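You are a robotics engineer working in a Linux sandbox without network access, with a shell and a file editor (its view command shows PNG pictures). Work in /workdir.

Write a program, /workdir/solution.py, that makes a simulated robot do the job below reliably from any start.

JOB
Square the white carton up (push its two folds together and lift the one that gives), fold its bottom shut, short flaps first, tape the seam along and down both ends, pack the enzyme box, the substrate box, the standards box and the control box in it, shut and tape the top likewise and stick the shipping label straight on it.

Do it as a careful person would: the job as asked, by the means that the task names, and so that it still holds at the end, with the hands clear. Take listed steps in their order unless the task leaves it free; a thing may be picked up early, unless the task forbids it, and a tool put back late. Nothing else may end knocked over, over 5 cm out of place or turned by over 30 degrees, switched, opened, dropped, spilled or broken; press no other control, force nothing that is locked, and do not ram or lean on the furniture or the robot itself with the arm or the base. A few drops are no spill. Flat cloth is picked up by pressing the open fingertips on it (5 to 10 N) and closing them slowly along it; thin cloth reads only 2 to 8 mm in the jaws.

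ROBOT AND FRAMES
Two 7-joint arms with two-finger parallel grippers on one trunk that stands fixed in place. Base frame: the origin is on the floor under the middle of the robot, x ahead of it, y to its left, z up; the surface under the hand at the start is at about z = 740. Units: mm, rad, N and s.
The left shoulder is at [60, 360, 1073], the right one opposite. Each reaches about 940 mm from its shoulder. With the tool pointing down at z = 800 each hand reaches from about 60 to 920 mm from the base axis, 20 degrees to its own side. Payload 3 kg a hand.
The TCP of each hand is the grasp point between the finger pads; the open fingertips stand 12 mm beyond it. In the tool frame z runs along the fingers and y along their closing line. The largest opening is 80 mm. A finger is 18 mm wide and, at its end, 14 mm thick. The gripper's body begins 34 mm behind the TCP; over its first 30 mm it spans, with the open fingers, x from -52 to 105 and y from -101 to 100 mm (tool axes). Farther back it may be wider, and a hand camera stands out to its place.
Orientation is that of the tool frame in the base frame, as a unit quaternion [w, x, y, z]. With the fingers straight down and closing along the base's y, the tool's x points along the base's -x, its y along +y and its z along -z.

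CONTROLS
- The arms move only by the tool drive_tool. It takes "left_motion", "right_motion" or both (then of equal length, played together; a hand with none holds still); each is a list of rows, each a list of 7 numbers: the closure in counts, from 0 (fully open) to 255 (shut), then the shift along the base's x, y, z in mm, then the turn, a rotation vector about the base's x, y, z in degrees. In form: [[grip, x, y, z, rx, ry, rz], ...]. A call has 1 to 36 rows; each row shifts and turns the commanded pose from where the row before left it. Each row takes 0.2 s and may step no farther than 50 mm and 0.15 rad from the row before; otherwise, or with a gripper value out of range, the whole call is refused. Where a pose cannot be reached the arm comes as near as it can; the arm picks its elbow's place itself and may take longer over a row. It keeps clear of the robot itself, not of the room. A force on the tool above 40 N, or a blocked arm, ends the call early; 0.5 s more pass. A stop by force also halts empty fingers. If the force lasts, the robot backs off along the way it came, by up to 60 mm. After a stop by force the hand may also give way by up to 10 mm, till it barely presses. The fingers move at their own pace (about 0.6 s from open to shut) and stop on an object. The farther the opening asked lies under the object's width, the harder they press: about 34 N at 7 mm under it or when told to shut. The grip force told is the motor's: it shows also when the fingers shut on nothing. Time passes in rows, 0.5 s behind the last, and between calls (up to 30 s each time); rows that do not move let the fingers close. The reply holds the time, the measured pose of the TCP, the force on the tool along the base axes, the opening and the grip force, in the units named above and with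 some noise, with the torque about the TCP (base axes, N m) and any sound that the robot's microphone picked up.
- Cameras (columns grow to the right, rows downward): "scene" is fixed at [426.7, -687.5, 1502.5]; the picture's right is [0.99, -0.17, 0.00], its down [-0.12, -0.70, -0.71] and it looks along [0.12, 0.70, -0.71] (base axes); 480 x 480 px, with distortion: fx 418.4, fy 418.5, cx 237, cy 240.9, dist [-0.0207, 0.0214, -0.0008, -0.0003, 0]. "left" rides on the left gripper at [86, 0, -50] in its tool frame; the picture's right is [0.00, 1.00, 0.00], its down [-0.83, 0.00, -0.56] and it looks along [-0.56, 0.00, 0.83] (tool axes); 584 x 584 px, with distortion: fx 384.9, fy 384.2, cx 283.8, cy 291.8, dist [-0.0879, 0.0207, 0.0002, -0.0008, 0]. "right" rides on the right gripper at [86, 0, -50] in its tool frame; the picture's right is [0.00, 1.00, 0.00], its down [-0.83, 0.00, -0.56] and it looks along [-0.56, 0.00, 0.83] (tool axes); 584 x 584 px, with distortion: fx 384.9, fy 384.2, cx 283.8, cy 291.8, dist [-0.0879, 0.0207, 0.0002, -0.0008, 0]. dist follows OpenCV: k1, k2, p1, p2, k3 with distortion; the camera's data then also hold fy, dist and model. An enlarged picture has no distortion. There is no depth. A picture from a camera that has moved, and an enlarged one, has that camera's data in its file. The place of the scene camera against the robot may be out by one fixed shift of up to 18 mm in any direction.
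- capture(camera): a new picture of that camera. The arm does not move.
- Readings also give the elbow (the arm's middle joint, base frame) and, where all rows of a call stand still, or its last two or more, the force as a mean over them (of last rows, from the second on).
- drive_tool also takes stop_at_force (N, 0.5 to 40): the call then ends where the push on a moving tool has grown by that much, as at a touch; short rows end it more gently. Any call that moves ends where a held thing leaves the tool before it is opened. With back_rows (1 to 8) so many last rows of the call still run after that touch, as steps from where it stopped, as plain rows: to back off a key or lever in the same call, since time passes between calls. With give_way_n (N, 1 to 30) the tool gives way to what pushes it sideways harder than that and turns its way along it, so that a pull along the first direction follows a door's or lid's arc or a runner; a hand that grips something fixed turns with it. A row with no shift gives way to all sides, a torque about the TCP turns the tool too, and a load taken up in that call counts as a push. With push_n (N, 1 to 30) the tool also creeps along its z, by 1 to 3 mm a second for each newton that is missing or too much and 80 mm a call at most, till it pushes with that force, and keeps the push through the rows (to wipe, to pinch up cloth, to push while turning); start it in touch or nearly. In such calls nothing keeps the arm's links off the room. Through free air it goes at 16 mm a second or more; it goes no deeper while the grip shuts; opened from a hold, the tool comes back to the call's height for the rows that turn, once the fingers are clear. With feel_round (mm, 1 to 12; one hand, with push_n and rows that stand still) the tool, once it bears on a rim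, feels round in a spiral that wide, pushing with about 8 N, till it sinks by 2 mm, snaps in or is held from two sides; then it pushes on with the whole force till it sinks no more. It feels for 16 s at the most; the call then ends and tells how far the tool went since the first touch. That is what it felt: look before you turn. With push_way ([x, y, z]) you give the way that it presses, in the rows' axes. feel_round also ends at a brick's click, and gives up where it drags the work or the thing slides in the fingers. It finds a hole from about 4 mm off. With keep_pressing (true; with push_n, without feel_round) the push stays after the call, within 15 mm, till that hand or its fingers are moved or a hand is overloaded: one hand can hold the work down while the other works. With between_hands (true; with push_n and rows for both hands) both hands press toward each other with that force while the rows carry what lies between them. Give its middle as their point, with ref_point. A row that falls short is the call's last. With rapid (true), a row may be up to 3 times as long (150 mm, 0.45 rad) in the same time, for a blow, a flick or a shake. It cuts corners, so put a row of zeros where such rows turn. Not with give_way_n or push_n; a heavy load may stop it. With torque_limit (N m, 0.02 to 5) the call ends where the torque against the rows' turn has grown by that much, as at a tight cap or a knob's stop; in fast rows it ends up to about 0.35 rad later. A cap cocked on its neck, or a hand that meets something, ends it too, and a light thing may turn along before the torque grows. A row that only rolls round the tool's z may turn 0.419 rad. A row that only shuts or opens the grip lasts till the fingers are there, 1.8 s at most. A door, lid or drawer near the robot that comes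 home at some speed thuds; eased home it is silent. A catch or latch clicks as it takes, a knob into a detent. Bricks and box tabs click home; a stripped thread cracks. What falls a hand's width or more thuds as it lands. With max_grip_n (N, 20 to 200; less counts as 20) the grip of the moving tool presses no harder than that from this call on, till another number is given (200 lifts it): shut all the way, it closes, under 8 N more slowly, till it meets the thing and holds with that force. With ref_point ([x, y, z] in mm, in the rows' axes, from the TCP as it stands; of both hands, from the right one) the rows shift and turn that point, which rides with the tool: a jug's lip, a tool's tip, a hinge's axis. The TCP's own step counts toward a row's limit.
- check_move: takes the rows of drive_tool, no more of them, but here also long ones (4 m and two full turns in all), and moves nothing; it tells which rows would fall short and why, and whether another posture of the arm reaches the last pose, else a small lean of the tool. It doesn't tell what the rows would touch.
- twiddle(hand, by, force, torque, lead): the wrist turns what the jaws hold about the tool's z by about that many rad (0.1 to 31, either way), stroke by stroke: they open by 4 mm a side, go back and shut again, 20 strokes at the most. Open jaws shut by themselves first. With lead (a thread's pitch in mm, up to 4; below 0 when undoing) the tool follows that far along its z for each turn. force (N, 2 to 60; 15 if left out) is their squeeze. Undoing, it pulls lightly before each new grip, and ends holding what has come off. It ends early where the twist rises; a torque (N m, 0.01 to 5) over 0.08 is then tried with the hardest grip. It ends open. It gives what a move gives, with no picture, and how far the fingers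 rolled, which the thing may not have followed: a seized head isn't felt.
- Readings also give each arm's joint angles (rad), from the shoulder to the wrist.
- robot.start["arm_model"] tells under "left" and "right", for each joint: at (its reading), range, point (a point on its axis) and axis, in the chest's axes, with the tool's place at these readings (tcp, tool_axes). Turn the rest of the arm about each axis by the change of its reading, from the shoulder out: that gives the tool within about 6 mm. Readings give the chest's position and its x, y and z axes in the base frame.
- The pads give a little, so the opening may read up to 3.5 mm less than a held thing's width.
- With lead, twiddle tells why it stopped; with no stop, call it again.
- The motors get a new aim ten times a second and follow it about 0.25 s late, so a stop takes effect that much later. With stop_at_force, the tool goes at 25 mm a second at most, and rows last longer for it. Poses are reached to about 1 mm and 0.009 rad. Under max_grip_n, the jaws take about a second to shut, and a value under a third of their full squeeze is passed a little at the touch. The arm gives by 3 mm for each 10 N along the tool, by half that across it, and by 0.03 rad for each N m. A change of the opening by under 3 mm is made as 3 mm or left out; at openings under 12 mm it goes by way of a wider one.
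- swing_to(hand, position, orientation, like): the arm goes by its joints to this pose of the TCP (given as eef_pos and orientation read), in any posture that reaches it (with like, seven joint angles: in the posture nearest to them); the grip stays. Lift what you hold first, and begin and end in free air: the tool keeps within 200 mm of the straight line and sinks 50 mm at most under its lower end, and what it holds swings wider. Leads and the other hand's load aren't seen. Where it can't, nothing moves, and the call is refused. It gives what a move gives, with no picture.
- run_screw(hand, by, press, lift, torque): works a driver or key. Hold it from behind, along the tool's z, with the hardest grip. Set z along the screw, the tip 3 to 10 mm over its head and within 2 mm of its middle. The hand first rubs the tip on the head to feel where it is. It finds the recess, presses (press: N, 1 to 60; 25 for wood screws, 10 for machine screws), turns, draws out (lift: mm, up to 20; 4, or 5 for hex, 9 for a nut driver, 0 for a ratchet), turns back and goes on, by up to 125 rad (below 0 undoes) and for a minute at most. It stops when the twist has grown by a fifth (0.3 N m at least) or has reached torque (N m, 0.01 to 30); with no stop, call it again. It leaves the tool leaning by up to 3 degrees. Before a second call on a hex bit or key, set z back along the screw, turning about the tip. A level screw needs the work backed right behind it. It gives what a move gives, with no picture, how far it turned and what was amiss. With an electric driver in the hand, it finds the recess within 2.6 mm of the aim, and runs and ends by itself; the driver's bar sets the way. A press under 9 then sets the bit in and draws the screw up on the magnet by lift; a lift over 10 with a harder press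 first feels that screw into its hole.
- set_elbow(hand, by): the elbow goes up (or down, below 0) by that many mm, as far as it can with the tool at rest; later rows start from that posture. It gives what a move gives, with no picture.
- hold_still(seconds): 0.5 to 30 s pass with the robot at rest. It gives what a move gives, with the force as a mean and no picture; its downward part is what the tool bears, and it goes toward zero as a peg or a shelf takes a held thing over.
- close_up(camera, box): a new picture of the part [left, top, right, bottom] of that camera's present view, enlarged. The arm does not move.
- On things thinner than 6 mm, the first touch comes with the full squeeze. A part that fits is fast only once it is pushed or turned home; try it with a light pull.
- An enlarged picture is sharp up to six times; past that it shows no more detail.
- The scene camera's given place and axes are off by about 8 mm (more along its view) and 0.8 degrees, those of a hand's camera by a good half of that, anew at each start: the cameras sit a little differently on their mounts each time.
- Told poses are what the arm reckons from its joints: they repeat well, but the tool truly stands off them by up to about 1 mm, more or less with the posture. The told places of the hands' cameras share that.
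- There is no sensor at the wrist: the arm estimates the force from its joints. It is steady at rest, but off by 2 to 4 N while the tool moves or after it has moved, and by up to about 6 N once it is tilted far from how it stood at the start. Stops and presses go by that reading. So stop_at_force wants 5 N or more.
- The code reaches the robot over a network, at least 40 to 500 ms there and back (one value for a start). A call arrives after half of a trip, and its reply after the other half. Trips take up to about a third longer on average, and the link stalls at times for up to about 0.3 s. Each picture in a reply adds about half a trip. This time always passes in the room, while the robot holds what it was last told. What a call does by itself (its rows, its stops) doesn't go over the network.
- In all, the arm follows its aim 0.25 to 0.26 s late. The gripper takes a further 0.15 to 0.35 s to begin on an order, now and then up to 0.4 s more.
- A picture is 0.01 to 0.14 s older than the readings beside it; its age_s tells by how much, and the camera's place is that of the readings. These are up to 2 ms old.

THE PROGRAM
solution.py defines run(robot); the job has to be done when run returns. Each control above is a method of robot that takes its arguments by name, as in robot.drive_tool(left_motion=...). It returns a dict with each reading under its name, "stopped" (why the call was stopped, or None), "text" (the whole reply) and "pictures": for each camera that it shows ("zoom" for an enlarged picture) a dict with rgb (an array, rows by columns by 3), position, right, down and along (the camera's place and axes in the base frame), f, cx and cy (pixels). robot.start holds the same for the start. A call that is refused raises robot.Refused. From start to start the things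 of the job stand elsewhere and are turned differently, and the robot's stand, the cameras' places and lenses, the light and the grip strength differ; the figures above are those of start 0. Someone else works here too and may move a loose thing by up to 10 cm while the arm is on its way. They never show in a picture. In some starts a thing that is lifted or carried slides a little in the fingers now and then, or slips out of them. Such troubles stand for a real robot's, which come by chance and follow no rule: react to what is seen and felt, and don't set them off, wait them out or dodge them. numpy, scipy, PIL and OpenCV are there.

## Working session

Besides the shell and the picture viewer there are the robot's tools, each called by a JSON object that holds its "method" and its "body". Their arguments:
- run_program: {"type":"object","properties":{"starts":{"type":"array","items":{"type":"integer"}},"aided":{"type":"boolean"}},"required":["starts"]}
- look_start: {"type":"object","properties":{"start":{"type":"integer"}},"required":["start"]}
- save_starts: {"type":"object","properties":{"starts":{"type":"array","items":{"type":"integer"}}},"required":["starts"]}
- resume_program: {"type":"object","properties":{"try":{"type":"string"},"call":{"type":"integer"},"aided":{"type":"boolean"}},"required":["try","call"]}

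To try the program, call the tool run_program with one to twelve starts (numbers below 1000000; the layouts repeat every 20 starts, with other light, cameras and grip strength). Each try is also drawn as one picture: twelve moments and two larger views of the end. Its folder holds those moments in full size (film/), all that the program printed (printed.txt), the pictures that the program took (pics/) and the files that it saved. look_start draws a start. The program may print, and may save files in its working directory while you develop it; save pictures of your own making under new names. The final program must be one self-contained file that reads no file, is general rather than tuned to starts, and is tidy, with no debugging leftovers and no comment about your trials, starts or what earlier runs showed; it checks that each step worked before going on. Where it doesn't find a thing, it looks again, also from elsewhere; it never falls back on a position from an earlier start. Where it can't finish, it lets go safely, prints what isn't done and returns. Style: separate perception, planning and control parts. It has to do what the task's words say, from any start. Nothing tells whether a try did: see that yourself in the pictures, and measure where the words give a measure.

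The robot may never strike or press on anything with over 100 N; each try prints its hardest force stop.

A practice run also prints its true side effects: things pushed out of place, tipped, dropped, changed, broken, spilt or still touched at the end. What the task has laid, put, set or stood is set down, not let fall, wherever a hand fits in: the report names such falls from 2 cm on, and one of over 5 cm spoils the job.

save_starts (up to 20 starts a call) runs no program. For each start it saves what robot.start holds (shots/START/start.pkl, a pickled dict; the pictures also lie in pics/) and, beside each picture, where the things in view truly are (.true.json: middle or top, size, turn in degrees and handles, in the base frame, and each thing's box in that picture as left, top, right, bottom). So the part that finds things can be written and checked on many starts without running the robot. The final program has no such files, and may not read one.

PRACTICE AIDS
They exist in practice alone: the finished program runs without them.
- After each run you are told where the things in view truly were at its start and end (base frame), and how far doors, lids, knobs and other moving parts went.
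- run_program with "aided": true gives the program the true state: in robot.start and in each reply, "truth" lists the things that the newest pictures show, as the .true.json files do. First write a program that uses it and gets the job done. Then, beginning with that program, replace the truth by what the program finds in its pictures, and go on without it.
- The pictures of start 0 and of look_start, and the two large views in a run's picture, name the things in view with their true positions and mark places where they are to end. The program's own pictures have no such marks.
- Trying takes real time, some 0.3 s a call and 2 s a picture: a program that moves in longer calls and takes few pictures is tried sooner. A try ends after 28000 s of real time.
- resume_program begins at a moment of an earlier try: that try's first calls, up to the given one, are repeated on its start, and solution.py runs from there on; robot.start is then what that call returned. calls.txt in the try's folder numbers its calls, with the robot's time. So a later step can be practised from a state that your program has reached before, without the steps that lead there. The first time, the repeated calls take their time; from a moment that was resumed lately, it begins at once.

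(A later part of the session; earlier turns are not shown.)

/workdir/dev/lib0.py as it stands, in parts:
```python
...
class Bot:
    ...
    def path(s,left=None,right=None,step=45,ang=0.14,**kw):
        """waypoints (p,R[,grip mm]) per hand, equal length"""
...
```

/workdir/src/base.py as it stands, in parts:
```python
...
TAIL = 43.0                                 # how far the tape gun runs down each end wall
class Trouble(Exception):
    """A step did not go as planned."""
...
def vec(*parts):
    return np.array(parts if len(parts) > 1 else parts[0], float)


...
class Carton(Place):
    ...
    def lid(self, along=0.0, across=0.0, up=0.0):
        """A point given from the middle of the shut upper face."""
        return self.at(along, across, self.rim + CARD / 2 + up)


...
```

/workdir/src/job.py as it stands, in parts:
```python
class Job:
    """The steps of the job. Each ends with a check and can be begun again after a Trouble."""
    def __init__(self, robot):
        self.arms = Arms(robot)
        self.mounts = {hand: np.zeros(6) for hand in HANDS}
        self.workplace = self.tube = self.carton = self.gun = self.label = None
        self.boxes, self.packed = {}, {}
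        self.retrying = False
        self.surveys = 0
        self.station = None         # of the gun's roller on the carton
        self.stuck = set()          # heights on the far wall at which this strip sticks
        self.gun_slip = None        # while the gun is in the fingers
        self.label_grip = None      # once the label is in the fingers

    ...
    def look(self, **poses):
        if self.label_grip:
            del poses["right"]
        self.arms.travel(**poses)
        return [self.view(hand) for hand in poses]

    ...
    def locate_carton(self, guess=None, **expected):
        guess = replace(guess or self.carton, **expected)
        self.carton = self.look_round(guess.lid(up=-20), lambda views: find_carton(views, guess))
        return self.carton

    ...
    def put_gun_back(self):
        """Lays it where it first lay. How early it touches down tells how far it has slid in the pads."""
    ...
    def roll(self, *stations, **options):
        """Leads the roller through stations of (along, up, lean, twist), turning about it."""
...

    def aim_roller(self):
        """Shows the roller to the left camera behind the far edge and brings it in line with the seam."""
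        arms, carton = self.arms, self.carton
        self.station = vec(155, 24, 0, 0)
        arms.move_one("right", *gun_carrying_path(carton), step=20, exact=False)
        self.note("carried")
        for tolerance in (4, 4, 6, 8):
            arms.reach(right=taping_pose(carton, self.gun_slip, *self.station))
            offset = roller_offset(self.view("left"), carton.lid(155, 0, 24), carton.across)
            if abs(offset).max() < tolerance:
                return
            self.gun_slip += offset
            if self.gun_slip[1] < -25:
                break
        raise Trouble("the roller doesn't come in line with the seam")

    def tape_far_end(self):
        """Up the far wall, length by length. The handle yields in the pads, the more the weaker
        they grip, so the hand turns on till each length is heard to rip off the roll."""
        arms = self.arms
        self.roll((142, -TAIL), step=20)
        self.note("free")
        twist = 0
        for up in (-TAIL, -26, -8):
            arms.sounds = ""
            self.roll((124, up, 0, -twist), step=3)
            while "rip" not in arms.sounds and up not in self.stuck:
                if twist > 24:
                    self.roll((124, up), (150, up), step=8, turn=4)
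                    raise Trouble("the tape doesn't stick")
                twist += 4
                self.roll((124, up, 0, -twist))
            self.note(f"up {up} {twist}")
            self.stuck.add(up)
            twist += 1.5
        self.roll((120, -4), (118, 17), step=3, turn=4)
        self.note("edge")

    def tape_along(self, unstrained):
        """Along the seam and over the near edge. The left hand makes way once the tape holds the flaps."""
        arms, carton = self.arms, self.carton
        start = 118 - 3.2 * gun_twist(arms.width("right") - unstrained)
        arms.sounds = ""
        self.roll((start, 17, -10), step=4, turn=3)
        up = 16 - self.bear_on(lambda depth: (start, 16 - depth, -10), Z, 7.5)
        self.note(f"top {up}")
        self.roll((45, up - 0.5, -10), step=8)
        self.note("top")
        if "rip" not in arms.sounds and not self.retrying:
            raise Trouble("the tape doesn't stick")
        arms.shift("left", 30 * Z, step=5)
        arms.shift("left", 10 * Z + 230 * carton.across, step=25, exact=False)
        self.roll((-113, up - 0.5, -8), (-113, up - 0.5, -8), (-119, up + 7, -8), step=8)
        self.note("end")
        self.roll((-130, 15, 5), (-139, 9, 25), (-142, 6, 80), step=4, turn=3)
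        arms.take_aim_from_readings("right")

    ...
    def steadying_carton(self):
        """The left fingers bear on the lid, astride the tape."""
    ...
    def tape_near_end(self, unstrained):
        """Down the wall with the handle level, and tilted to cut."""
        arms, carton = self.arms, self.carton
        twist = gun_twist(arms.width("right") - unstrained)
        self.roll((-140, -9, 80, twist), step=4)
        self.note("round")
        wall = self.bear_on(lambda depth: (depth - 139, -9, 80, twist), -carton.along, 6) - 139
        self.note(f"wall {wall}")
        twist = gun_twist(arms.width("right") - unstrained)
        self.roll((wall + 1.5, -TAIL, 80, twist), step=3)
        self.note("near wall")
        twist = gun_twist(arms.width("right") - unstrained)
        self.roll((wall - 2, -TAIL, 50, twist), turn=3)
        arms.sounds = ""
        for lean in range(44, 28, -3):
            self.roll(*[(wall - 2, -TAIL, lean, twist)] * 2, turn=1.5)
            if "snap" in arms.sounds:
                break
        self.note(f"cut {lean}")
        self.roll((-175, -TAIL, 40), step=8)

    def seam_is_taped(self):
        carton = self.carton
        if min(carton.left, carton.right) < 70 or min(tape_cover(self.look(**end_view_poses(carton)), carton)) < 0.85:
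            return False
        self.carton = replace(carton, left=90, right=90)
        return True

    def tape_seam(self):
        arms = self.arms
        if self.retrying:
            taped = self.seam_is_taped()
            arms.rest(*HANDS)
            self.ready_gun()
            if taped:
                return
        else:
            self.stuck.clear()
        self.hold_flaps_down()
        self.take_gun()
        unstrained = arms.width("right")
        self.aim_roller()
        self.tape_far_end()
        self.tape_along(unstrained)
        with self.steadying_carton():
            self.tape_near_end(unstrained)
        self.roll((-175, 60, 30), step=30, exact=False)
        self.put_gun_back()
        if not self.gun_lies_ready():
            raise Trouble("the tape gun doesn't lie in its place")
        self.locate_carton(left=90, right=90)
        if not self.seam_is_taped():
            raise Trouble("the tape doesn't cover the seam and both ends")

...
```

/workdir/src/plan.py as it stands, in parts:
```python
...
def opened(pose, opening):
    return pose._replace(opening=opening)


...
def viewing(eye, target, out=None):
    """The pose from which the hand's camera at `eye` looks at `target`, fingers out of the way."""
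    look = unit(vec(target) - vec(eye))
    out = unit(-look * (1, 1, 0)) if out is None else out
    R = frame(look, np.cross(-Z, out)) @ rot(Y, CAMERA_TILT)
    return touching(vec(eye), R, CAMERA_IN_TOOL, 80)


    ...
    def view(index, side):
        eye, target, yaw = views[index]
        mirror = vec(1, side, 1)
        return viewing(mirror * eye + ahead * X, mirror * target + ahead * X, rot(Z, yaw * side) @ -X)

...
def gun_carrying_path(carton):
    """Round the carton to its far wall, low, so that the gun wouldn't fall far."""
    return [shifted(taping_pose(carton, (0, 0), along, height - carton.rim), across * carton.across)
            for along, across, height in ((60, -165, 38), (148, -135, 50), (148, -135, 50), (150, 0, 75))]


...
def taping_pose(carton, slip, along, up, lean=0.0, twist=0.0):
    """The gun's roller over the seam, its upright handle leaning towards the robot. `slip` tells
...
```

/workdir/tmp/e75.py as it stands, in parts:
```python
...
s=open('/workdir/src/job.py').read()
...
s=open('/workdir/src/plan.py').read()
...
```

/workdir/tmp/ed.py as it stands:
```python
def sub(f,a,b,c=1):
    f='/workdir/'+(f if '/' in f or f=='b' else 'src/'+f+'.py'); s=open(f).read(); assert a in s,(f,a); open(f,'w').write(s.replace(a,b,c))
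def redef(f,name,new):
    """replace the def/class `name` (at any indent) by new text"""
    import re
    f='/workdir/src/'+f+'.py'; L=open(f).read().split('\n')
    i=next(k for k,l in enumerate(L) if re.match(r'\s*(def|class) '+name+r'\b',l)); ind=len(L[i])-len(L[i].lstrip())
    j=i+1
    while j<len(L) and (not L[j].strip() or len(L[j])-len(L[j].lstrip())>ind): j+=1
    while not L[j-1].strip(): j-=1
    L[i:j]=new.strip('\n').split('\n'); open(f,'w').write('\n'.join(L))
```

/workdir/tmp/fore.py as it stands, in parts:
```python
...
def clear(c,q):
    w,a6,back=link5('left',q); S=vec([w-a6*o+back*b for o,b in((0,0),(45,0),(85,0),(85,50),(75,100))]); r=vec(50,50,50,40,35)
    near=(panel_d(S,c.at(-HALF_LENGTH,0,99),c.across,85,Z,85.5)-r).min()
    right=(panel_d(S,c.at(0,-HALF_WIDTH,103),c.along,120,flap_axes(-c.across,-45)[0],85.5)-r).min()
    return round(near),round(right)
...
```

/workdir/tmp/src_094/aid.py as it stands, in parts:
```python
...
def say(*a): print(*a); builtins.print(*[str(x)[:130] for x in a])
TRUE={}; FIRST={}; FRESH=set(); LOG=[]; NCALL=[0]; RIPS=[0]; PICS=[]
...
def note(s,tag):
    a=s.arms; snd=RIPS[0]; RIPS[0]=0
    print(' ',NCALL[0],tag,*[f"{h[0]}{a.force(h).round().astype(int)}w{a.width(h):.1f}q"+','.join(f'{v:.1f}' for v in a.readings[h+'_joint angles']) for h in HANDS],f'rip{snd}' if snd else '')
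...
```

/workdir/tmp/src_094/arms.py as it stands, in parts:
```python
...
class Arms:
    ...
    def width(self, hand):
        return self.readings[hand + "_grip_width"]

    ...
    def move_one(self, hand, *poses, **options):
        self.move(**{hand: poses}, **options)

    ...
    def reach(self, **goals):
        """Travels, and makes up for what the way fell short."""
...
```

{"method": "resume_program", "body": {"try": "095_start117", "call": 173, "aided": true}}

```text
start 117: the program ran to its end; ended at 442 s after 31 calls; force stops 0; side effects: kit carton back bottom is still touched; kit carton front bottom is still touched; tape gun is still touched; picture: runs/097_start117/film.png
truly, at the start (base frame, mm): white carton middle [576.0, 72.0, 742.0], turned -106.0 degrees; enzyme box middle [745.0, 268.0, 758.0], turned 99.0 degrees; white carton inside top [534.0, 85.0, 828.0], turned -106.0 degrees; substrate box middle [609.0, 460.0, 759.0], turned 34.0 degrees; standards box middle [744.0, 433.0, 757.0], turned -77.0 degrees; control box middle [664.0, 315.0, 756.0], turned 9.0 degrees; shipping label middle [527.0, -496.0, 815.0], turned -91.0 degrees; white carton back bottom flap middle [438.0, -64.0, 752.0], turned to 0.0 degrees (shut 90.0, open 0.0); white carton back wall middle [528.0, -91.0, 752.0], turned to 178.0 degrees (shut 90.0, open 0.0); white carton back top flap middle [618.0, -117.0, 752.0], turned to 0.0 degrees (shut 90.0, open 0.0); white carton left bottom flap middle [500.0, 131.0, 749.0], turned to 0.0 degrees (shut 90.0, open 0.0); white carton front bottom flap middle [486.0, 99.0, 742.0], turned to 0.0 degrees (shut 90.0, open 0.0); white carton left wall middle [586.0, 106.0, 749.0],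 turned to 2.0 degrees (shut 90.0, open 0.0); white carton front top flap middle [666.0, 46.0, 742.0], turned to 0.0 degrees (shut 90.0, open 0.0); white carton left top flap middle [673.0, 81.0, 749.0], turned to 0.0 degrees (shut 90.0, open 0.0); blue tape gun middle [622.0, -318.0, 769.0], turned -3.0 degrees
truly, at the end (base frame, mm): white carton middle [535.0, 146.0, 876.0], turned -179.0 degrees; enzyme box middle [450.0, 498.0, 758.0], turned 100.0 degrees; white carton inside top [536.0, 59.0, 921.0], turned -179.0 degrees; substrate box middle [618.0, 498.0, 759.0], turned 100.0 degrees; standards box middle [702.0, 498.0, 757.0], turned -79.0 degrees; control box middle [535.0, 498.0, 756.0], turned 100.0 degrees; shipping label middle [527.0, -496.0, 815.0], turned -91.0 degrees; white carton right bottom flap middle [457.0, 58.0, 923.0], turned to 90.6 degrees (shut 90.0, open 0.0); white carton right wall middle [414.0, 57.0, 876.0], turned to 89.5 degrees (shut 90.0, open 0.0); blue tape gun middle [727.0, 64.0, 1043.0], turned -147.0 degrees; white carton back bottom flap middle [536.0, 16.0, 927.0], turned to 90.3 degrees (shut 90.0, open 0.0); white carton front bottom flap middle [535.0, 103.0, 927.0], turned to 90.3 degrees (shut 90.0, open 0.0); white carton left bottom flap middle [614.0, 61.0, 923.0], turned to 90.6 degrees (shut 90.0, open 0.0); white carton right top flap middle [414.0, 57.0, 786.0], turned to 0.0 degrees (shut 90.0, open 0.0); white carton front top flap middle [535.0, 146.0, 783.0], turned to -0.1 degrees (shut 90.0, open 0.0); white carton left wall middle [657.0, 62.0, 876.0], turned to 89.5 degrees (shut 90.0, open 0.0)
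truly, parts that move: white carton back bottom flap turns from 90 (shut) to 0 (open) degrees: 0 at the start, 0 to 90.3 on the way, 90.3 at the end; white carton back wall turns from 90 (shut) to 0 (open) degrees: 178 at the start, 178 to 178 on the way, 178 at the end; white carton back top flap turns from 90 (shut) to 0 (open) degrees: 0 at the start, 0 to 0 on the way, 0 at the end; white carton left bottom flap turns from 90 (shut) to 0 (open) degrees: 0 at the start, 0 to 90.6 on the way, 90.6 at the end; white carton front bottom flap turns from 90 (shut) to 0 (open) degrees: 0 at the start, 0 to 90.3 on the way, 90.3 at the end; white carton left wall turns from 90 (shut) to 0 (open) degrees: 2 at the start, 2 to 89.5 on the way, 89.5 at the end; white carton front top flap turns from 90 (shut) to 0 (open) degrees: 0 at the start, -0.1 to 0 on the way, -0.1 at the end; white carton left top flap turns from 90 (shut) to 0 (open) degrees: 0 at the start, 0 to 0 on the way, 0 at the end
again rip, rip
AGAIN tape1 203 the roller doesn't meet the carton.
FAILED tape1
```

```bash
cd /workdir; ./q 097_start117 170 260 | sed 's/q[-0-9.,]*//'
```

```text
tape1 174 402.3
  175 free r[ 2  1 -3]w22.0 
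  177 up -43.0 4 r[ 6 -1 -3]w23.8 rip1
  178 up -26 5.5 r[ 4  2 -4]w24.5 rip1
  179 up -8 7.0 r[ 5  0 -4]w24.8 rip1
  180 edge r[ 2  1 -2]w22.0 
  heard 181 snap
  203  r[ 5 -1 -3]w24.1 rip3
```

```bash
cd /workdir; python3 - <<'E'
import sys; sys.path.insert(0,'tmp')
from ed import *
redef('job','tape_far_end','''
    def tape_far_end(self):
        """Up the far wall, length by length. The handle yields in the pads, the more the weaker they
        grip, so the hand turns on till each length is heard to rip off the roll. That lets the gun
        sink a little, so the roller is looked at again."""
        arms = self.arms
        arms.sounds, twist = "", 0
        self.roll((142, -TAIL), step=20)
        self.note("free")
        for lengths, up in enumerate((-TAIL, -25, -6), 1):
            self.roll((124, up + twist / 4, 0, -twist), step=3)
            while arms.sounds.count("rip") < lengths and twist < 20:
                twist += 4
                self.roll((124, up + twist / 4, 0, -twist))
            self.note(f"up {up} {twist}")
            twist += 1
        self.roll((126, -4), (122, 23), step=3, turn=4)
        if arms.sounds.count("rip") < 3:
            raise Trouble("the tape doesn't stick")
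        self.gun_slip[1] += self.roller_offset()[1]
        self.note("edge")
''')
redef('job','aim_roller','''
    def roller_offset(self):
        along, up, *_ = self.station
        return roller_offset(self.view("left"), self.carton.lid(along, 0, up), self.carton.across)

    def aim_roller(self):
        """Shows the roller to the left camera behind the far edge and brings it in line with the seam."""
        arms, carton = self.arms, self.carton
        self.station = vec(155, 24, 0, 0)
        arms.move_one("right", *gun_carrying_path(carton), step=20, exact=False)
        self.note("carried")
        for tolerance in (4, 4, 6, 8):
            arms.reach(right=taping_pose(carton, self.gun_slip, *self.station))
            offset = self.roller_offset()
            self.gun_slip += offset
            if abs(offset).max() < tolerance:
                return
            if self.gun_slip[1] < -25:
                break
        raise Trouble("the roller doesn't come in line with the seam")
''')
sub('job','''        self.stuck = set()          # heights on the far wall at which this strip sticks
''','')
sub('job','''        else:
            self.stuck.clear()
''','')
sub('job','''        if "rip" not in arms.sounds and not self.retrying:''','''        if arms.sounds.count("rip") < 2:''')
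sub('job','for lean in range(44, 28, -3):','for lean in range(44, 22, -3):')
E
cat > src/extra.py <<'E'

TRIES=1
def seam(s):
    a=s.arms; s.station=vec(155,24,0,0); a.aim['right']=opened(a.aim['right'],0); u=a.width('right')
    s.tape_far_end(); say(TRUE['blue tape gun']['centre'],s.carton.lid(122,0,23+141.5))
    s.tape_along(u)
    with s.steadying_carton(): s.tape_near_end(u)
    s.roll((-175, 60, 30), step=30, exact=False); s.put_gun_back(); s.locate_carton(left=90,right=90); say(s.seam_is_taped())
    s.look(left=viewing(s.carton.lid(210,200,150),s.carton.lid(120,0,-20)))
Job.tape_seam=seam
E
./b from 095_start117 tape1 at 173 upto flip extra
```

```text
resume 095_start117 173
```

{"method": "resume_program", "body": {"try": "095_start117", "call": 173, "aided": true}}

```text
start 117: the program ran to its end; ended at 530 s after 71 calls; force stops 0; side effects: none; picture: runs/098_start117/film.png
truly, at the start (base frame, mm): white carton middle [576.0, 72.0, 742.0], turned -106.0 degrees; enzyme box middle [745.0, 268.0, 758.0], turned 99.0 degrees; white carton inside top [534.0, 85.0, 828.0], turned -106.0 degrees; substrate box middle [609.0, 460.0, 759.0], turned 34.0 degrees; standards box middle [744.0, 433.0, 757.0], turned -77.0 degrees; control box middle [664.0, 315.0, 756.0], turned 9.0 degrees; shipping label middle [527.0, -496.0, 815.0], turned -91.0 degrees; white carton back bottom flap middle [438.0, -64.0, 752.0], turned to 0.0 degrees (shut 90.0, open 0.0); white carton back wall middle [528.0, -91.0, 752.0], turned to 178.0 degrees (shut 90.0, open 0.0); white carton back top flap middle [618.0, -117.0, 752.0], turned to 0.0 degrees (shut 90.0, open 0.0); white carton left bottom flap middle [500.0, 131.0, 749.0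], turned to 0.0 degrees (shut 90.0, open 0.0); white carton front bottom flap middle [486.0, 99.0, 742.0], turned to 0.0 degrees (shut 90.0, open 0.0); white carton left wall middle [586.0, 106.0, 749.0], turned to 2.0 degrees (shut 90.0, open 0.0); white carton front top flap middle [666.0, 46.0, 742.0], turned to 0.0 degrees (shut 90.0, open 0.0); white carton left top flap middle [673.0, 81.0, 749.0], turned to 0.0 degrees (shut 90.0, open 0.0); blue tape gun middle [622.0, -318.0, 769.0], turned -3.0 degrees
truly, at the end (base frame, mm): white carton middle [536.0, 148.0, 876.0], turned -179.0 degrees; enzyme box middle [450.0, 498.0, 758.0], turned 100.0 degrees; white carton inside top [538.0, 61.0, 921.0], turned -179.0 degrees; substrate box middle [618.0, 498.0, 759.0], turned 100.0 degrees; standards box middle [702.0, 498.0, 757.0], turned -79.0 degrees; control box middle [535.0, 498.0, 756.0], turned 100.0 degrees; shipping label middle [527.0, -496.0, 815.0], turned -91.0 degrees; white carton left bottom flap middle [616.0, 63.0, 923.0], turned to 90.9 degrees (shut 90.0, open 0.0); white carton left wall middle [659.0, 63.0, 876.0], turned to 89.5 degrees (shut 90.0, open 0.0); white carton front bottom flap middle [537.0, 105.0, 927.0], turned to 90.3 degrees (shut 90.0, open 0.0); white carton back bottom flap middle [537.0, 17.0, 927.0], turned to 90.2 degrees (shut 90.0, open 0.0); white carton back wall middle [538.0, -26.0, 876.0], turned to 90.5 degrees (shut 90.0, open 0.0); white carton left top flap middle [659.0, 63.0, 787.0], turned to -0.0 degrees (shut 90.0, open 0.0); white carton right bottom flap middle [458.0, 59.0, 923.0], turned to 90.8 degrees (shut 90.0, open 0.0); white carton front top flap middle [536.0, 147.0, 783.0], turned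 to 0.8 degrees (shut 90.0, open 0.0); leaflet middle [922.0, -71.0, 873.0], turned -92.0 degrees
truly, parts that move: white carton back bottom flap turns from 90 (shut) to 0 (open) degrees: 0 at the start, 0 to 90.3 on the way, 90.2 at the end; white carton back wall turns from 90 (shut) to 0 (open) degrees: 178 at the start, 90.5 to 178 on the way, 90.5 at the end; white carton back top flap turns from 90 (shut) to 0 (open) degrees: 0 at the start, 0 to 0.7 on the way, 0.7 at the end; white carton left bottom flap turns from 90 (shut) to 0 (open) degrees: 0 at the start, 0 to 90.9 on the way, 90.9 at the end; white carton front bottom flap turns from 90 (shut) to 0 (open) degrees: 0 at the start, 0 to 90.3 on the way, 90.3 at the end; white carton left wall turns from 90 (shut) to 0 (open) degrees: 2 at the start, 2 to 89.5 on the way, 89.5 at the end; white carton front top flap turns from 90 (shut) to 0 (open) degrees: 0 at the start, -0.1 to 0.8 on the way, 0.8 at the end; white carton left top flap turns from 90 (shut) to 0 (open) degrees: 0 at the start, 0 to 0 on the way, -0 at the end
  roller_offset 181 [-4 -9] s0.92 89
[709.0, 64.0, 1088.0] [ 659.3   62.4 1093.2]
True
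```

```bash
cd /workdir; ./q 098_start117 170 290 | sed 's/q[-0-9.,]*//'; python3 tmp/mont.py tmp/m1.jpg 3 420 $(ls runs/098_start117/pics/*left.png | sed -n '2p;4p;5p'); sed -n '/^def tape_cover/,/^def /p' src/see.py; sed -n '/^def end_view_poses/,/^def /p' src/plan.py
```

```text
tape1 174 402.3
  175 free r[ 2  1 -3]w22.0 
  177 up -43.0 4 r[ 6 -1 -3]w23.8 rip1
  178 up -25 5 r[ 5  1 -3]w24.1 rip1
  179 up -6 6 r[ 5  0 -4]w24.5 rip1
  roller_offset 181 [-4 -9] s0.92 89
  181 edge r[ 1  0 -4]w22.0 
  194 top 4 r[ 4 -1  6]w22.0 rip1
  195 top r[3 0 6]w22.0 rip2
  198 end r[ 1  0 -5]w22.0 rip4
  207 round r[ 0  2 -3]w22.0 
  220 wall -126 r[-6 -1 -2]w22.3 rip1
  221 near wall r[-4  0 -1]w23.0 rip2
  heard 224 snap
  224 cut 41 r[-4  1 -2]w23.0 
  STOP 231 row 26 (right hand) [600. 262. 995.] [ 577. -333.  942.]
  231 slid 1 r[ 0  0 -2]w22.0 
  STOP 233 row 9 (right hand) [600. 262. 995.] [ 575. -331.  787.]
  233 laid r[-1  1  0]w22.0 
  238 carton  537.4 61.1 1.4 187.0 90.0 90.0 89.4 91.1 -0.3  s0.64  
  tape_cover 241 [1.0, 1.0, 1.0]
flip 244 529.8
def tape_cover(views, carton):
    """The share that tape covers of the seam, and of its line down the far and the near wall.
    Glare may hide its colour in one view, so any view that faces it counts."""
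    downs = np.linspace(-10, -42, 17)
    lines = [(Z, [carton.lid(along) for along in np.linspace(-112, 112, 57)])]
    lines += [(end * carton.along, [carton.lid(end * 124, 0, up) for up in downs]) for end in (1, -1)]
    shares = []
    for normal, points in lines:
        band = vec(points)[:, None] + np.outer((-8, 0, 8), carton.across)
        shares.append(np.any([sample(view.coloured("tape"), view.project(band))
                              for view in views if (view.eye - points[0]) @ normal > 0], axis=0).mean())
    return shares


def print_cover(views, carton, across):
def end_view_poses(carton):
    """The left camera on the near wall, the right one on the far wall."""
    return {"left": viewing(carton.lid(-235, 170, 190), carton.lid(-60, 0, -30)),
            "right": viewing(carton.lid(225, -210, 200), carton.lid(60, 0, -30))}


def inside_view_poses(carton):
```

View /workdir/tmp/m1.jpg

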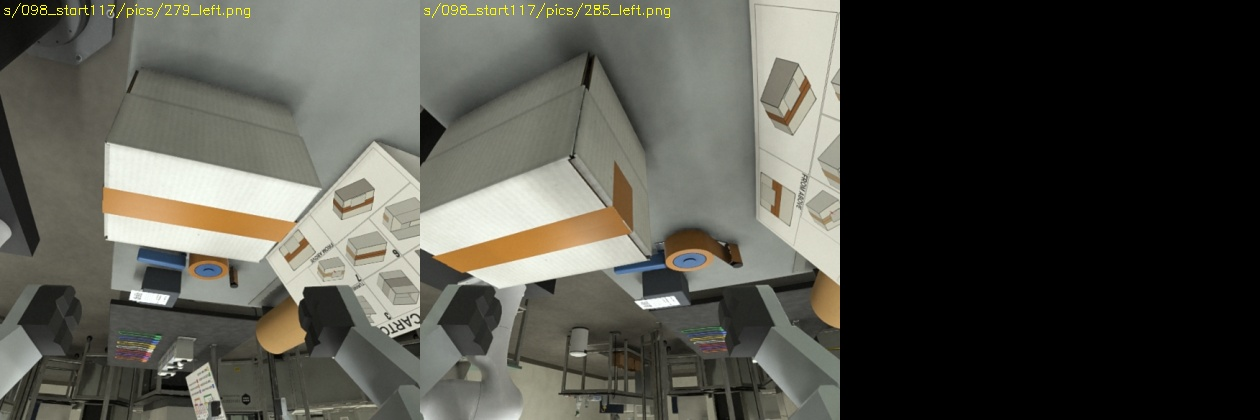

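```bash
cd /workdir; ls; wc -l src/*.py; cat b; grep -n "def tape_far_end" -A75 src/job.py
```

```text
b
dev
mk
p
pics
q
runs
shots
solution.py
src
start0
tmp
v
    99 src/aid.py
   220 src/arms.py
   232 src/base.py
    10 src/extra.py
   867 src/job.py
   583 src/plan.py
   532 src/see.py
    14 src/truesee.py
  2557 total
#!/usr/bin/env python3
"""./b [from RUN STEP [at CALL]] [upto STEP] [extra] | ./b final"""
import sys,pickle,base64,glob,json,re
a=sys.argv[1:]; rd=lambda n:open(f'/workdir/src/{n}.py').read()
s=rd('base')+rd('see')+rd('plan')+rd('arms')+rd('job')
if 'final' not in a:
    s+=rd('aid'); FROM=None
    if 'from' in a:
        i=a.index('from'); d=glob.glob(f'/workdir/runs/{a[i+1]}*')[0] if '_' not in a[i+1] else '/workdir/runs/'+a[i+1]; m=pickle.load(open(d+'/log.pkl','rb'))['marks'][a[i+2]]
        if 'at' in a: m['call']=int(a[a.index('at')+1])
        FROM=(a[i+2],base64.b64encode(pickle.dumps(m)).decode()); print('resume',d.split('/')[-1],m['call'])
    s+=f"FROM={FROM!r}\nUPTO={a[a.index('upto')+1] if 'upto' in a else None!r}\n"
    if 'extra' in a: s+=rd('extra')
else:
    parts=['\n'.join(l for l in rd(n).split('\n') if not re.match(r'\s*(self\.note\(|STAT\b)',l)).strip('\n') for n in ('base','see','plan','arms','job')]
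    s='\n\n\n'.join(parts)+'\n'
compile(s,'solution.py','exec'); open('/workdir/solution.py','w').write(s)
525:    def tape_far_end(self):
526-        """Up the far wall, length by length. The handle yields in the pads, the more the weaker they
527-        grip, so the hand turns on till each length is heard to rip off the roll. That lets the gun
528-        sink a little, so the roller is looked at again."""
529-        arms = self.arms
530-        arms.sounds, twist = "", 0
531-        self.roll((142, -TAIL), step=20)
532-        self.note("free")
533-        for lengths, up in enumerate((-TAIL, -25, -6), 1):
534-            self.roll((124, up + twist / 4, 0, -twist), step=3)
535-            while arms.sounds.count("rip") < lengths and twist < 20:
536-                twist += 4
537-                self.roll((124, up + twist / 4, 0, -twist))
538-            self.note(f"up {up} {twist}")
539-            twist += 1
540-        self.roll((126, -4), (122, 23), step=3, turn=4)
541-        if arms.sounds.count("rip") < 3:
542-            raise Trouble("the tape doesn't stick")
543-        self.gun_slip[1] += self.roller_offset()[1]
544-        self.note("edge")
545-
546-    def tape_along(self, unstrained):
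547-        """Along the seam and over the near edge. The left hand makes way once the tape holds the flaps."""
548-        arms, carton = self.arms, self.carton
549-        start = 118 - 3.2 * gun_twist(arms.width("right") - unstrained)
550-        arms.sounds = ""
551-        self.roll((start, 17, -10), step=4, turn=3)
552-        up = 16 - self.bear_on(lambda depth: (start, 16 - depth, -10), Z, 7.5)
553-        self.note(f"top {up}")
554-        self.roll((45, up - 0.5, -10), step=8)
555-        self.note("top")
556-        if arms.sounds.count("rip") < 2:
557-            raise Trouble("the tape doesn't stick")
558-        arms.shift("left", 30 * Z, step=5)
559-        arms.shift("left", 10 * Z + 230 * carton.across, step=25, exact=False)
560-        self.roll((-113, up - 0.5, -8), (-113, up - 0.5, -8), (-119, up + 7, -8), step=8)
561-        self.note("end")
562-        self.roll((-130, 15, 5), (-139, 9, 25), (-142, 6, 80), step=4, turn=3)
563-        arms.take_aim_from_readings("right")
564-
565-    @contextmanager
566-    def steadying_carton(self):
567-        """The left fingers bear on the lid, astride the tape."""
568-        arms, carton = self.arms, self.carton
569-        astride = press_pose(carton.lid(60), -carton.along, 0, 80)
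570-        try:
571-            arms.move_one("left", shifted(astride, 30 * Z + 230 * carton.across), exact=False)
572-            arms.reach(left=shifted(astride, 20 * Z))
573-            arms.move_one("left", shifted(astride, -6 * Z), step=4)
574-            yield
575-        finally:
576-            arms.shift("left", 20 * Z, step=5)
577-            arms.shift("left", 40 * Z + 200 * carton.across, exact=False)
578-
579-    def tape_near_end(self, unstrained):
580-        """Down the wall with the handle level, and tilted to cut."""
581-        arms, carton = self.arms, self.carton
582-        twist = gun_twist(arms.width("right") - unstrained)
583-        self.roll((-140, -9, 80, twist), step=4)
584-        self.note("round")
585-        wall = self.bear_on(lambda depth: (depth - 139, -9, 80, twist), -carton.along, 6) - 139
586-        self.note(f"wall {wall}")
587-        twist = gun_twist(arms.width("right") - unstrained)
588-        self.roll((wall + 1.5, -TAIL, 80, twist), step=3)
589-        self.note("near wall")
590-        twist = gun_twist(arms.width("right") - unstrained)
591-        self.roll((wall - 2, -TAIL, 50, twist), turn=3)
592-        arms.sounds = ""
593-        for lean in range(44, 22, -3):
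594-            self.roll(*[(wall - 2, -TAIL, lean, twist)] * 2, turn=1.5)
595-            if "snap" in arms.sounds:
596-                break
597-        self.note(f"cut {lean}")
598-        self.roll((-175, -TAIL, 40), step=8)
599-
600-    def seam_is_taped(self):
```

```bash
cd /workdir; cat src/extra.py; cat src/aid.py | head -150; ls runs | tail -20
```

```text
TRIES=1
def seam(s):
    a=s.arms; s.station=vec(155,24,0,0); a.aim['right']=opened(a.aim['right'],0); u=a.width('right')
    s.tape_far_end(); say(TRUE['blue tape gun']['centre'],s.carton.lid(122,0,23+141.5))
    s.tape_along(u)
    with s.steadying_carton(): s.tape_near_end(u)
    s.roll((-175, 60, 30), step=30, exact=False); s.put_gun_back(); s.locate_carton(left=90,right=90); say(s.seam_is_taped())
    s.look(left=viewing(s.carton.lid(210,200,150),s.carton.lid(120,0,-20)))
Job.tape_seam=seam

# ---------------- development only ----------------
import pickle,base64,time
np.set_printoptions(precision=1,suppress=True,linewidth=200)
import builtins
OUT=open('log.txt','w')
def print(*a): builtins.print(*[str(x).replace('np.float64','').replace('np.float32','') for x in a],file=OUT,flush=True)
def say(*a): print(*a); builtins.print(*[str(x)[:130] for x in a])
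TRUE={}; FIRST={}; FRESH=set(); LOG=[]; NCALL=[0]; RIPS=[0]; PICS=[]
def soak(r,moved):
    if moved: FRESH.clear(); PICS.clear()
    for t in r.get('truth') or []: TRUE[t['name']]=t; FIRST.setdefault(t['name'],t); FRESH.add(t['name'])
_call=Arms.call
def call(s,control,**k):
    if control=='swing_to': print('  swing',NCALL[0]+1,k['hand'],np.round(s.readings[k['hand']+'_joint angles'],1).tolist())
    r=_call(s,control,**k); NCALL[0]+=1; RIPS[0]+=str(r.get('heard')).count('rip'); soak(r,control not in('capture','swing_to'))
    if r.get('heard') and set(str(r['heard']).replace(',',' ').replace("'",' ').replace('[',' ').replace(']',' ').split())-{'rip'}: print('  heard',NCALL[0],str(r['heard'])[:60])
    if r.get('stopped'): print('  STOP',NCALL[0],r['stopped'][:90],*[np.round(r[h+'_eef_pos']) for h in HANDS])
    for key in r:
        if 'out of reach' in key: h=key.split()[0]; d=np.linalg.norm(s.pose(h).p-s.aim[h].p); print('  short',NCALL[0],h,round(d),np.round(r[h+'_joint angles'],2).tolist())
    return r
Arms.call=call
def true_gun(): t=TRUE['blue tape gun']; return Gun(*t['centre'][:2],t['yaw'])
def true_label(): t=TRUE['shipping label']; return Place(*t['centre'][:2],t['yaw']+90)
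def true_box(n):
    t=TRUE[n+' box']; L,W,H=BOX_SIZES[n]; h=t['foot_top_z'][1]-t['foot_top_z'][0]; size=min([(L,W,H),(L,H,W),(H,W,L)],key=lambda s:abs(s[2]-h))
    return Box(*t['centre'][:2],t['yaw'] if size[2]!=L else 102,size)
def true_tube():
    t=TRUE['white carton']; w=[n for n in('white carton left wall','white carton right wall') if n in FRESH]
    return Tube(*t['centre'][:2],t['yaw']+90,TRUE[w[0]]['now'] if w else 180-TRUE['white carton back wall']['now'])
def true_carton(g):
    up=g.rim==RIM_UPRIGHT; s=-1 if up else 1; own={'front':(0,HALF_WIDTH),'back':(0,-HALF_WIDTH),'left':(s*HALF_LENGTH,0),'right':(-s*HALF_LENGTH,0)}; P=[];Q=[]
    for n in FRESH:
        w=n.split()
        if n=='white carton': P.append(own['front']); Q.append(TRUE[n]['centre'][:2])
        elif w[0]=='white' and w[-1]=='wall': P.append(own[w[2]]); Q.append(TRUE[n]['centre'][:2])
        elif w[0]=='white' and w[-1]=='flap': P.append(own[w[2]]); Q.append(TRUE[n]['pivot'][:2])
    P=np.c_[np.array(P),np.zeros(len(P))]; Q=np.array(Q); P[:,0]+=P[:,1]*s*cos(true_tube().corner)
    x=optimize.least_squares(lambda x:(Place(*x).to_base(P)[:,:2]-Q).ravel(),[g.x,g.y,g.yaw])
    if abs(x.fun).max()>2.5: print('TRUTH FIT',abs(x.fun).max())
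    a=lambda n,d:TRUE[k]['now'] if (k:=f"white carton {n} {'top' if up else 'bottom'} flap") in FRESH else d
    return Carton(*x.x,g.rim,a('front',g.left),a('back',g.right),a('left' if up else 'right',g.near_flap),a('right' if up else 'left',g.far_flap))
def show(o): return ' '.join(f'{v:.1f}' if np.isscalar(v) and not isinstance(v,str) else str(v) for v in vars(o).values()) if hasattr(o,'yaw') else str(o)
def note(s,tag):
    a=s.arms; snd=RIPS[0]; RIPS[0]=0
    print(' ',NCALL[0],tag,*[f"{h[0]}{a.force(h).round().astype(int)}w{a.width(h):.1f}q"+','.join(f'{v:.1f}' for v in a.readings[h+'_joint angles']) for h in HANDS],f'rip{snd}' if snd else '')
Job.note=note
JOB=[None]
def watch(nm,true):
    f=globals()[nm]
    def w(views,*a):
        e=dict(fn=nm,step=JOB[0].now,call=NCALL[0],eyes=[list(v.picture['position']) for v in views],args=[enc(x) for x in a if not callable(x)],mounts=JOB[0].mounts,true=None); LOG.append(e); STAT.clear()
        try: t=true(*a) if FRESH else None; e['true']=enc(t)
        except Exception as x: t=None
        try: o=f(views,*a)
        except Trouble as x: print('  unseen',NCALL[0],nm,x,round(STAT.get('support',0),2)); raise
        e['got']=enc(o); d={k:v-getattr(t,k) for k,v in vars(o).items() if k not in('rim','size','skew','rest','rock')} if t else {}
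        if nm=='find_gun' and t: d=dict(zip('xy',o.to_base(29*Z)-t.at()),yaw=wrap(d['yaw']))
        if nm=='find_box' and t: d['yaw']=wrap(d['yaw'],180); d['h']=o.size[2]-t.size[2]
        if nm=='find_carton' and min(o.left,o.right)>35: d.pop('near_flap',0); d.pop('far_flap',0)
        bad={k:round(float(v),1) for k,v in d.items() if abs(v)>{'x':3.5,'y':3.5,'yaw':2.5,'h':0}.get(k,6)}
        inside=f'{JOB[0].carton.to_own(o.at()).round()[:2]}' if nm=='find_box' and len(a)>2 else ''
        print(' ',NCALL[0],nm[5:],a[0] if nm=='find_box' else '',show(o),inside,'s%.2f'%STAT.get('support',0),STAT.get('box',''),bad or '')
        if bad and JOB[0].now not in('survey','park'): say('  off',NCALL[0],JOB[0].now,nm,bad)
        return o
    globals()[nm]=w
watch('find_tube',lambda g:true_tube()); watch('find_carton',true_carton); watch('find_box',lambda n,*a:true_box(n)); watch('find_gun',lambda a:true_gun()); watch('find_label',lambda a:true_label())
for nm in('tape_cover','print_cover'):
    def w(*a,_f=globals()[nm],_n=nm): o=_f(*a); (say if np.min(o)<(.95 if _n[0]=='t' else .12) else print)(' ',_n,NCALL[0],np.round(o,2).tolist()); return o
    globals()[nm]=w
for nm in('roller_offset','label_lies_at'):
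    def w(*a,_f=globals()[nm],_n=nm): STAT.clear(); o=_f(*a); (say if np.abs(o).max()>7 or _n[0]=='r' and STAT['support']<.6 else print)(' ',_n,NCALL[0],o,'s%.2f'%STAT.get('support',0),TRUE.get('blue tape gun',{}).get('tilt')); return o
    globals()[nm]=w
def enc(o):
    if hasattr(o,'__dataclass_fields__'): return ('@',type(o).__name__,{k:enc(v) for k,v in vars(o).items()})
    return {k:enc(v) for k,v in o.items()} if isinstance(o,dict) else o
def dec(o):
    if isinstance(o,tuple) and len(o) and isinstance(o[0],str) and o[0]=='@': return globals()[o[1]](**dec(o[2]))
    return {k:dec(v) for k,v in o.items()} if isinstance(o,dict) else o
def state(j): return enc({k:v for k,v in vars(j).items() if k not in('arms',)})
NAMES='survey park flat square stand open1 short1 long1 tape1 flip open2 near enzyme substrate standards control short2 long2 tape2 turn peel label'.split()
_print=print
def print(*a):
    if str(a[0]).startswith('Trouble'): say('AGAIN',JOB[0].now,NCALL[0],a[0].replace('Trouble: ','').replace('the arm stopped: stopped in ','').replace('the force on the tool passed its limit','force').split(' (the')[0].split(';')[0][:80]); JOB[0].note(''); JOB[0].arms.picture('scene')
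    else: _print(*a)
def run(robot):
    global TRIES
    soak(robot.start,True); j=JOB[0]=Job(robot); steps=list(zip(NAMES,[f for _,f in j.steps()],strict=True)); marks={}
    if FROM:
        d=pickle.loads(base64.b64decode(FROM[1])); vars(j).update(dec(d['state'])); NCALL[0]=d['call']; TRUE.update(d['true']); steps=steps[NAMES.index(FROM[0]):]
    try:
        for n,f in steps:
            j.now=n; j.arms.wait(.5); marks[n]=dict(call=NCALL[0],state=state(j),true=dict(TRUE)); print(n,NCALL[0],j.arms.readings['time'])
            if n==UPTO: return
            if not j.attempt(f): say('FAILED',n); return
        if 'shipping label' in TRUE: t=TRUE['shipping label']; say('label',j.carton.to_own(vec(t['centre'])),round(t['yaw']+90-j.carton.yaw,1),t['foot_top_z'])
        j.withdraw()
    finally:
        pickle.dump(dict(marks=marks,log=LOG),open('log.pkl','wb'))
093_start87
093_start88
094_start109
094_start110
094_start111
094_start112
094_start113
094_start114
094_start115
094_start116
094_start117
094_start118
094_start119
094_start120
095_start110
095_start117
095_start120
096_start117
097_start117
098_start117
```

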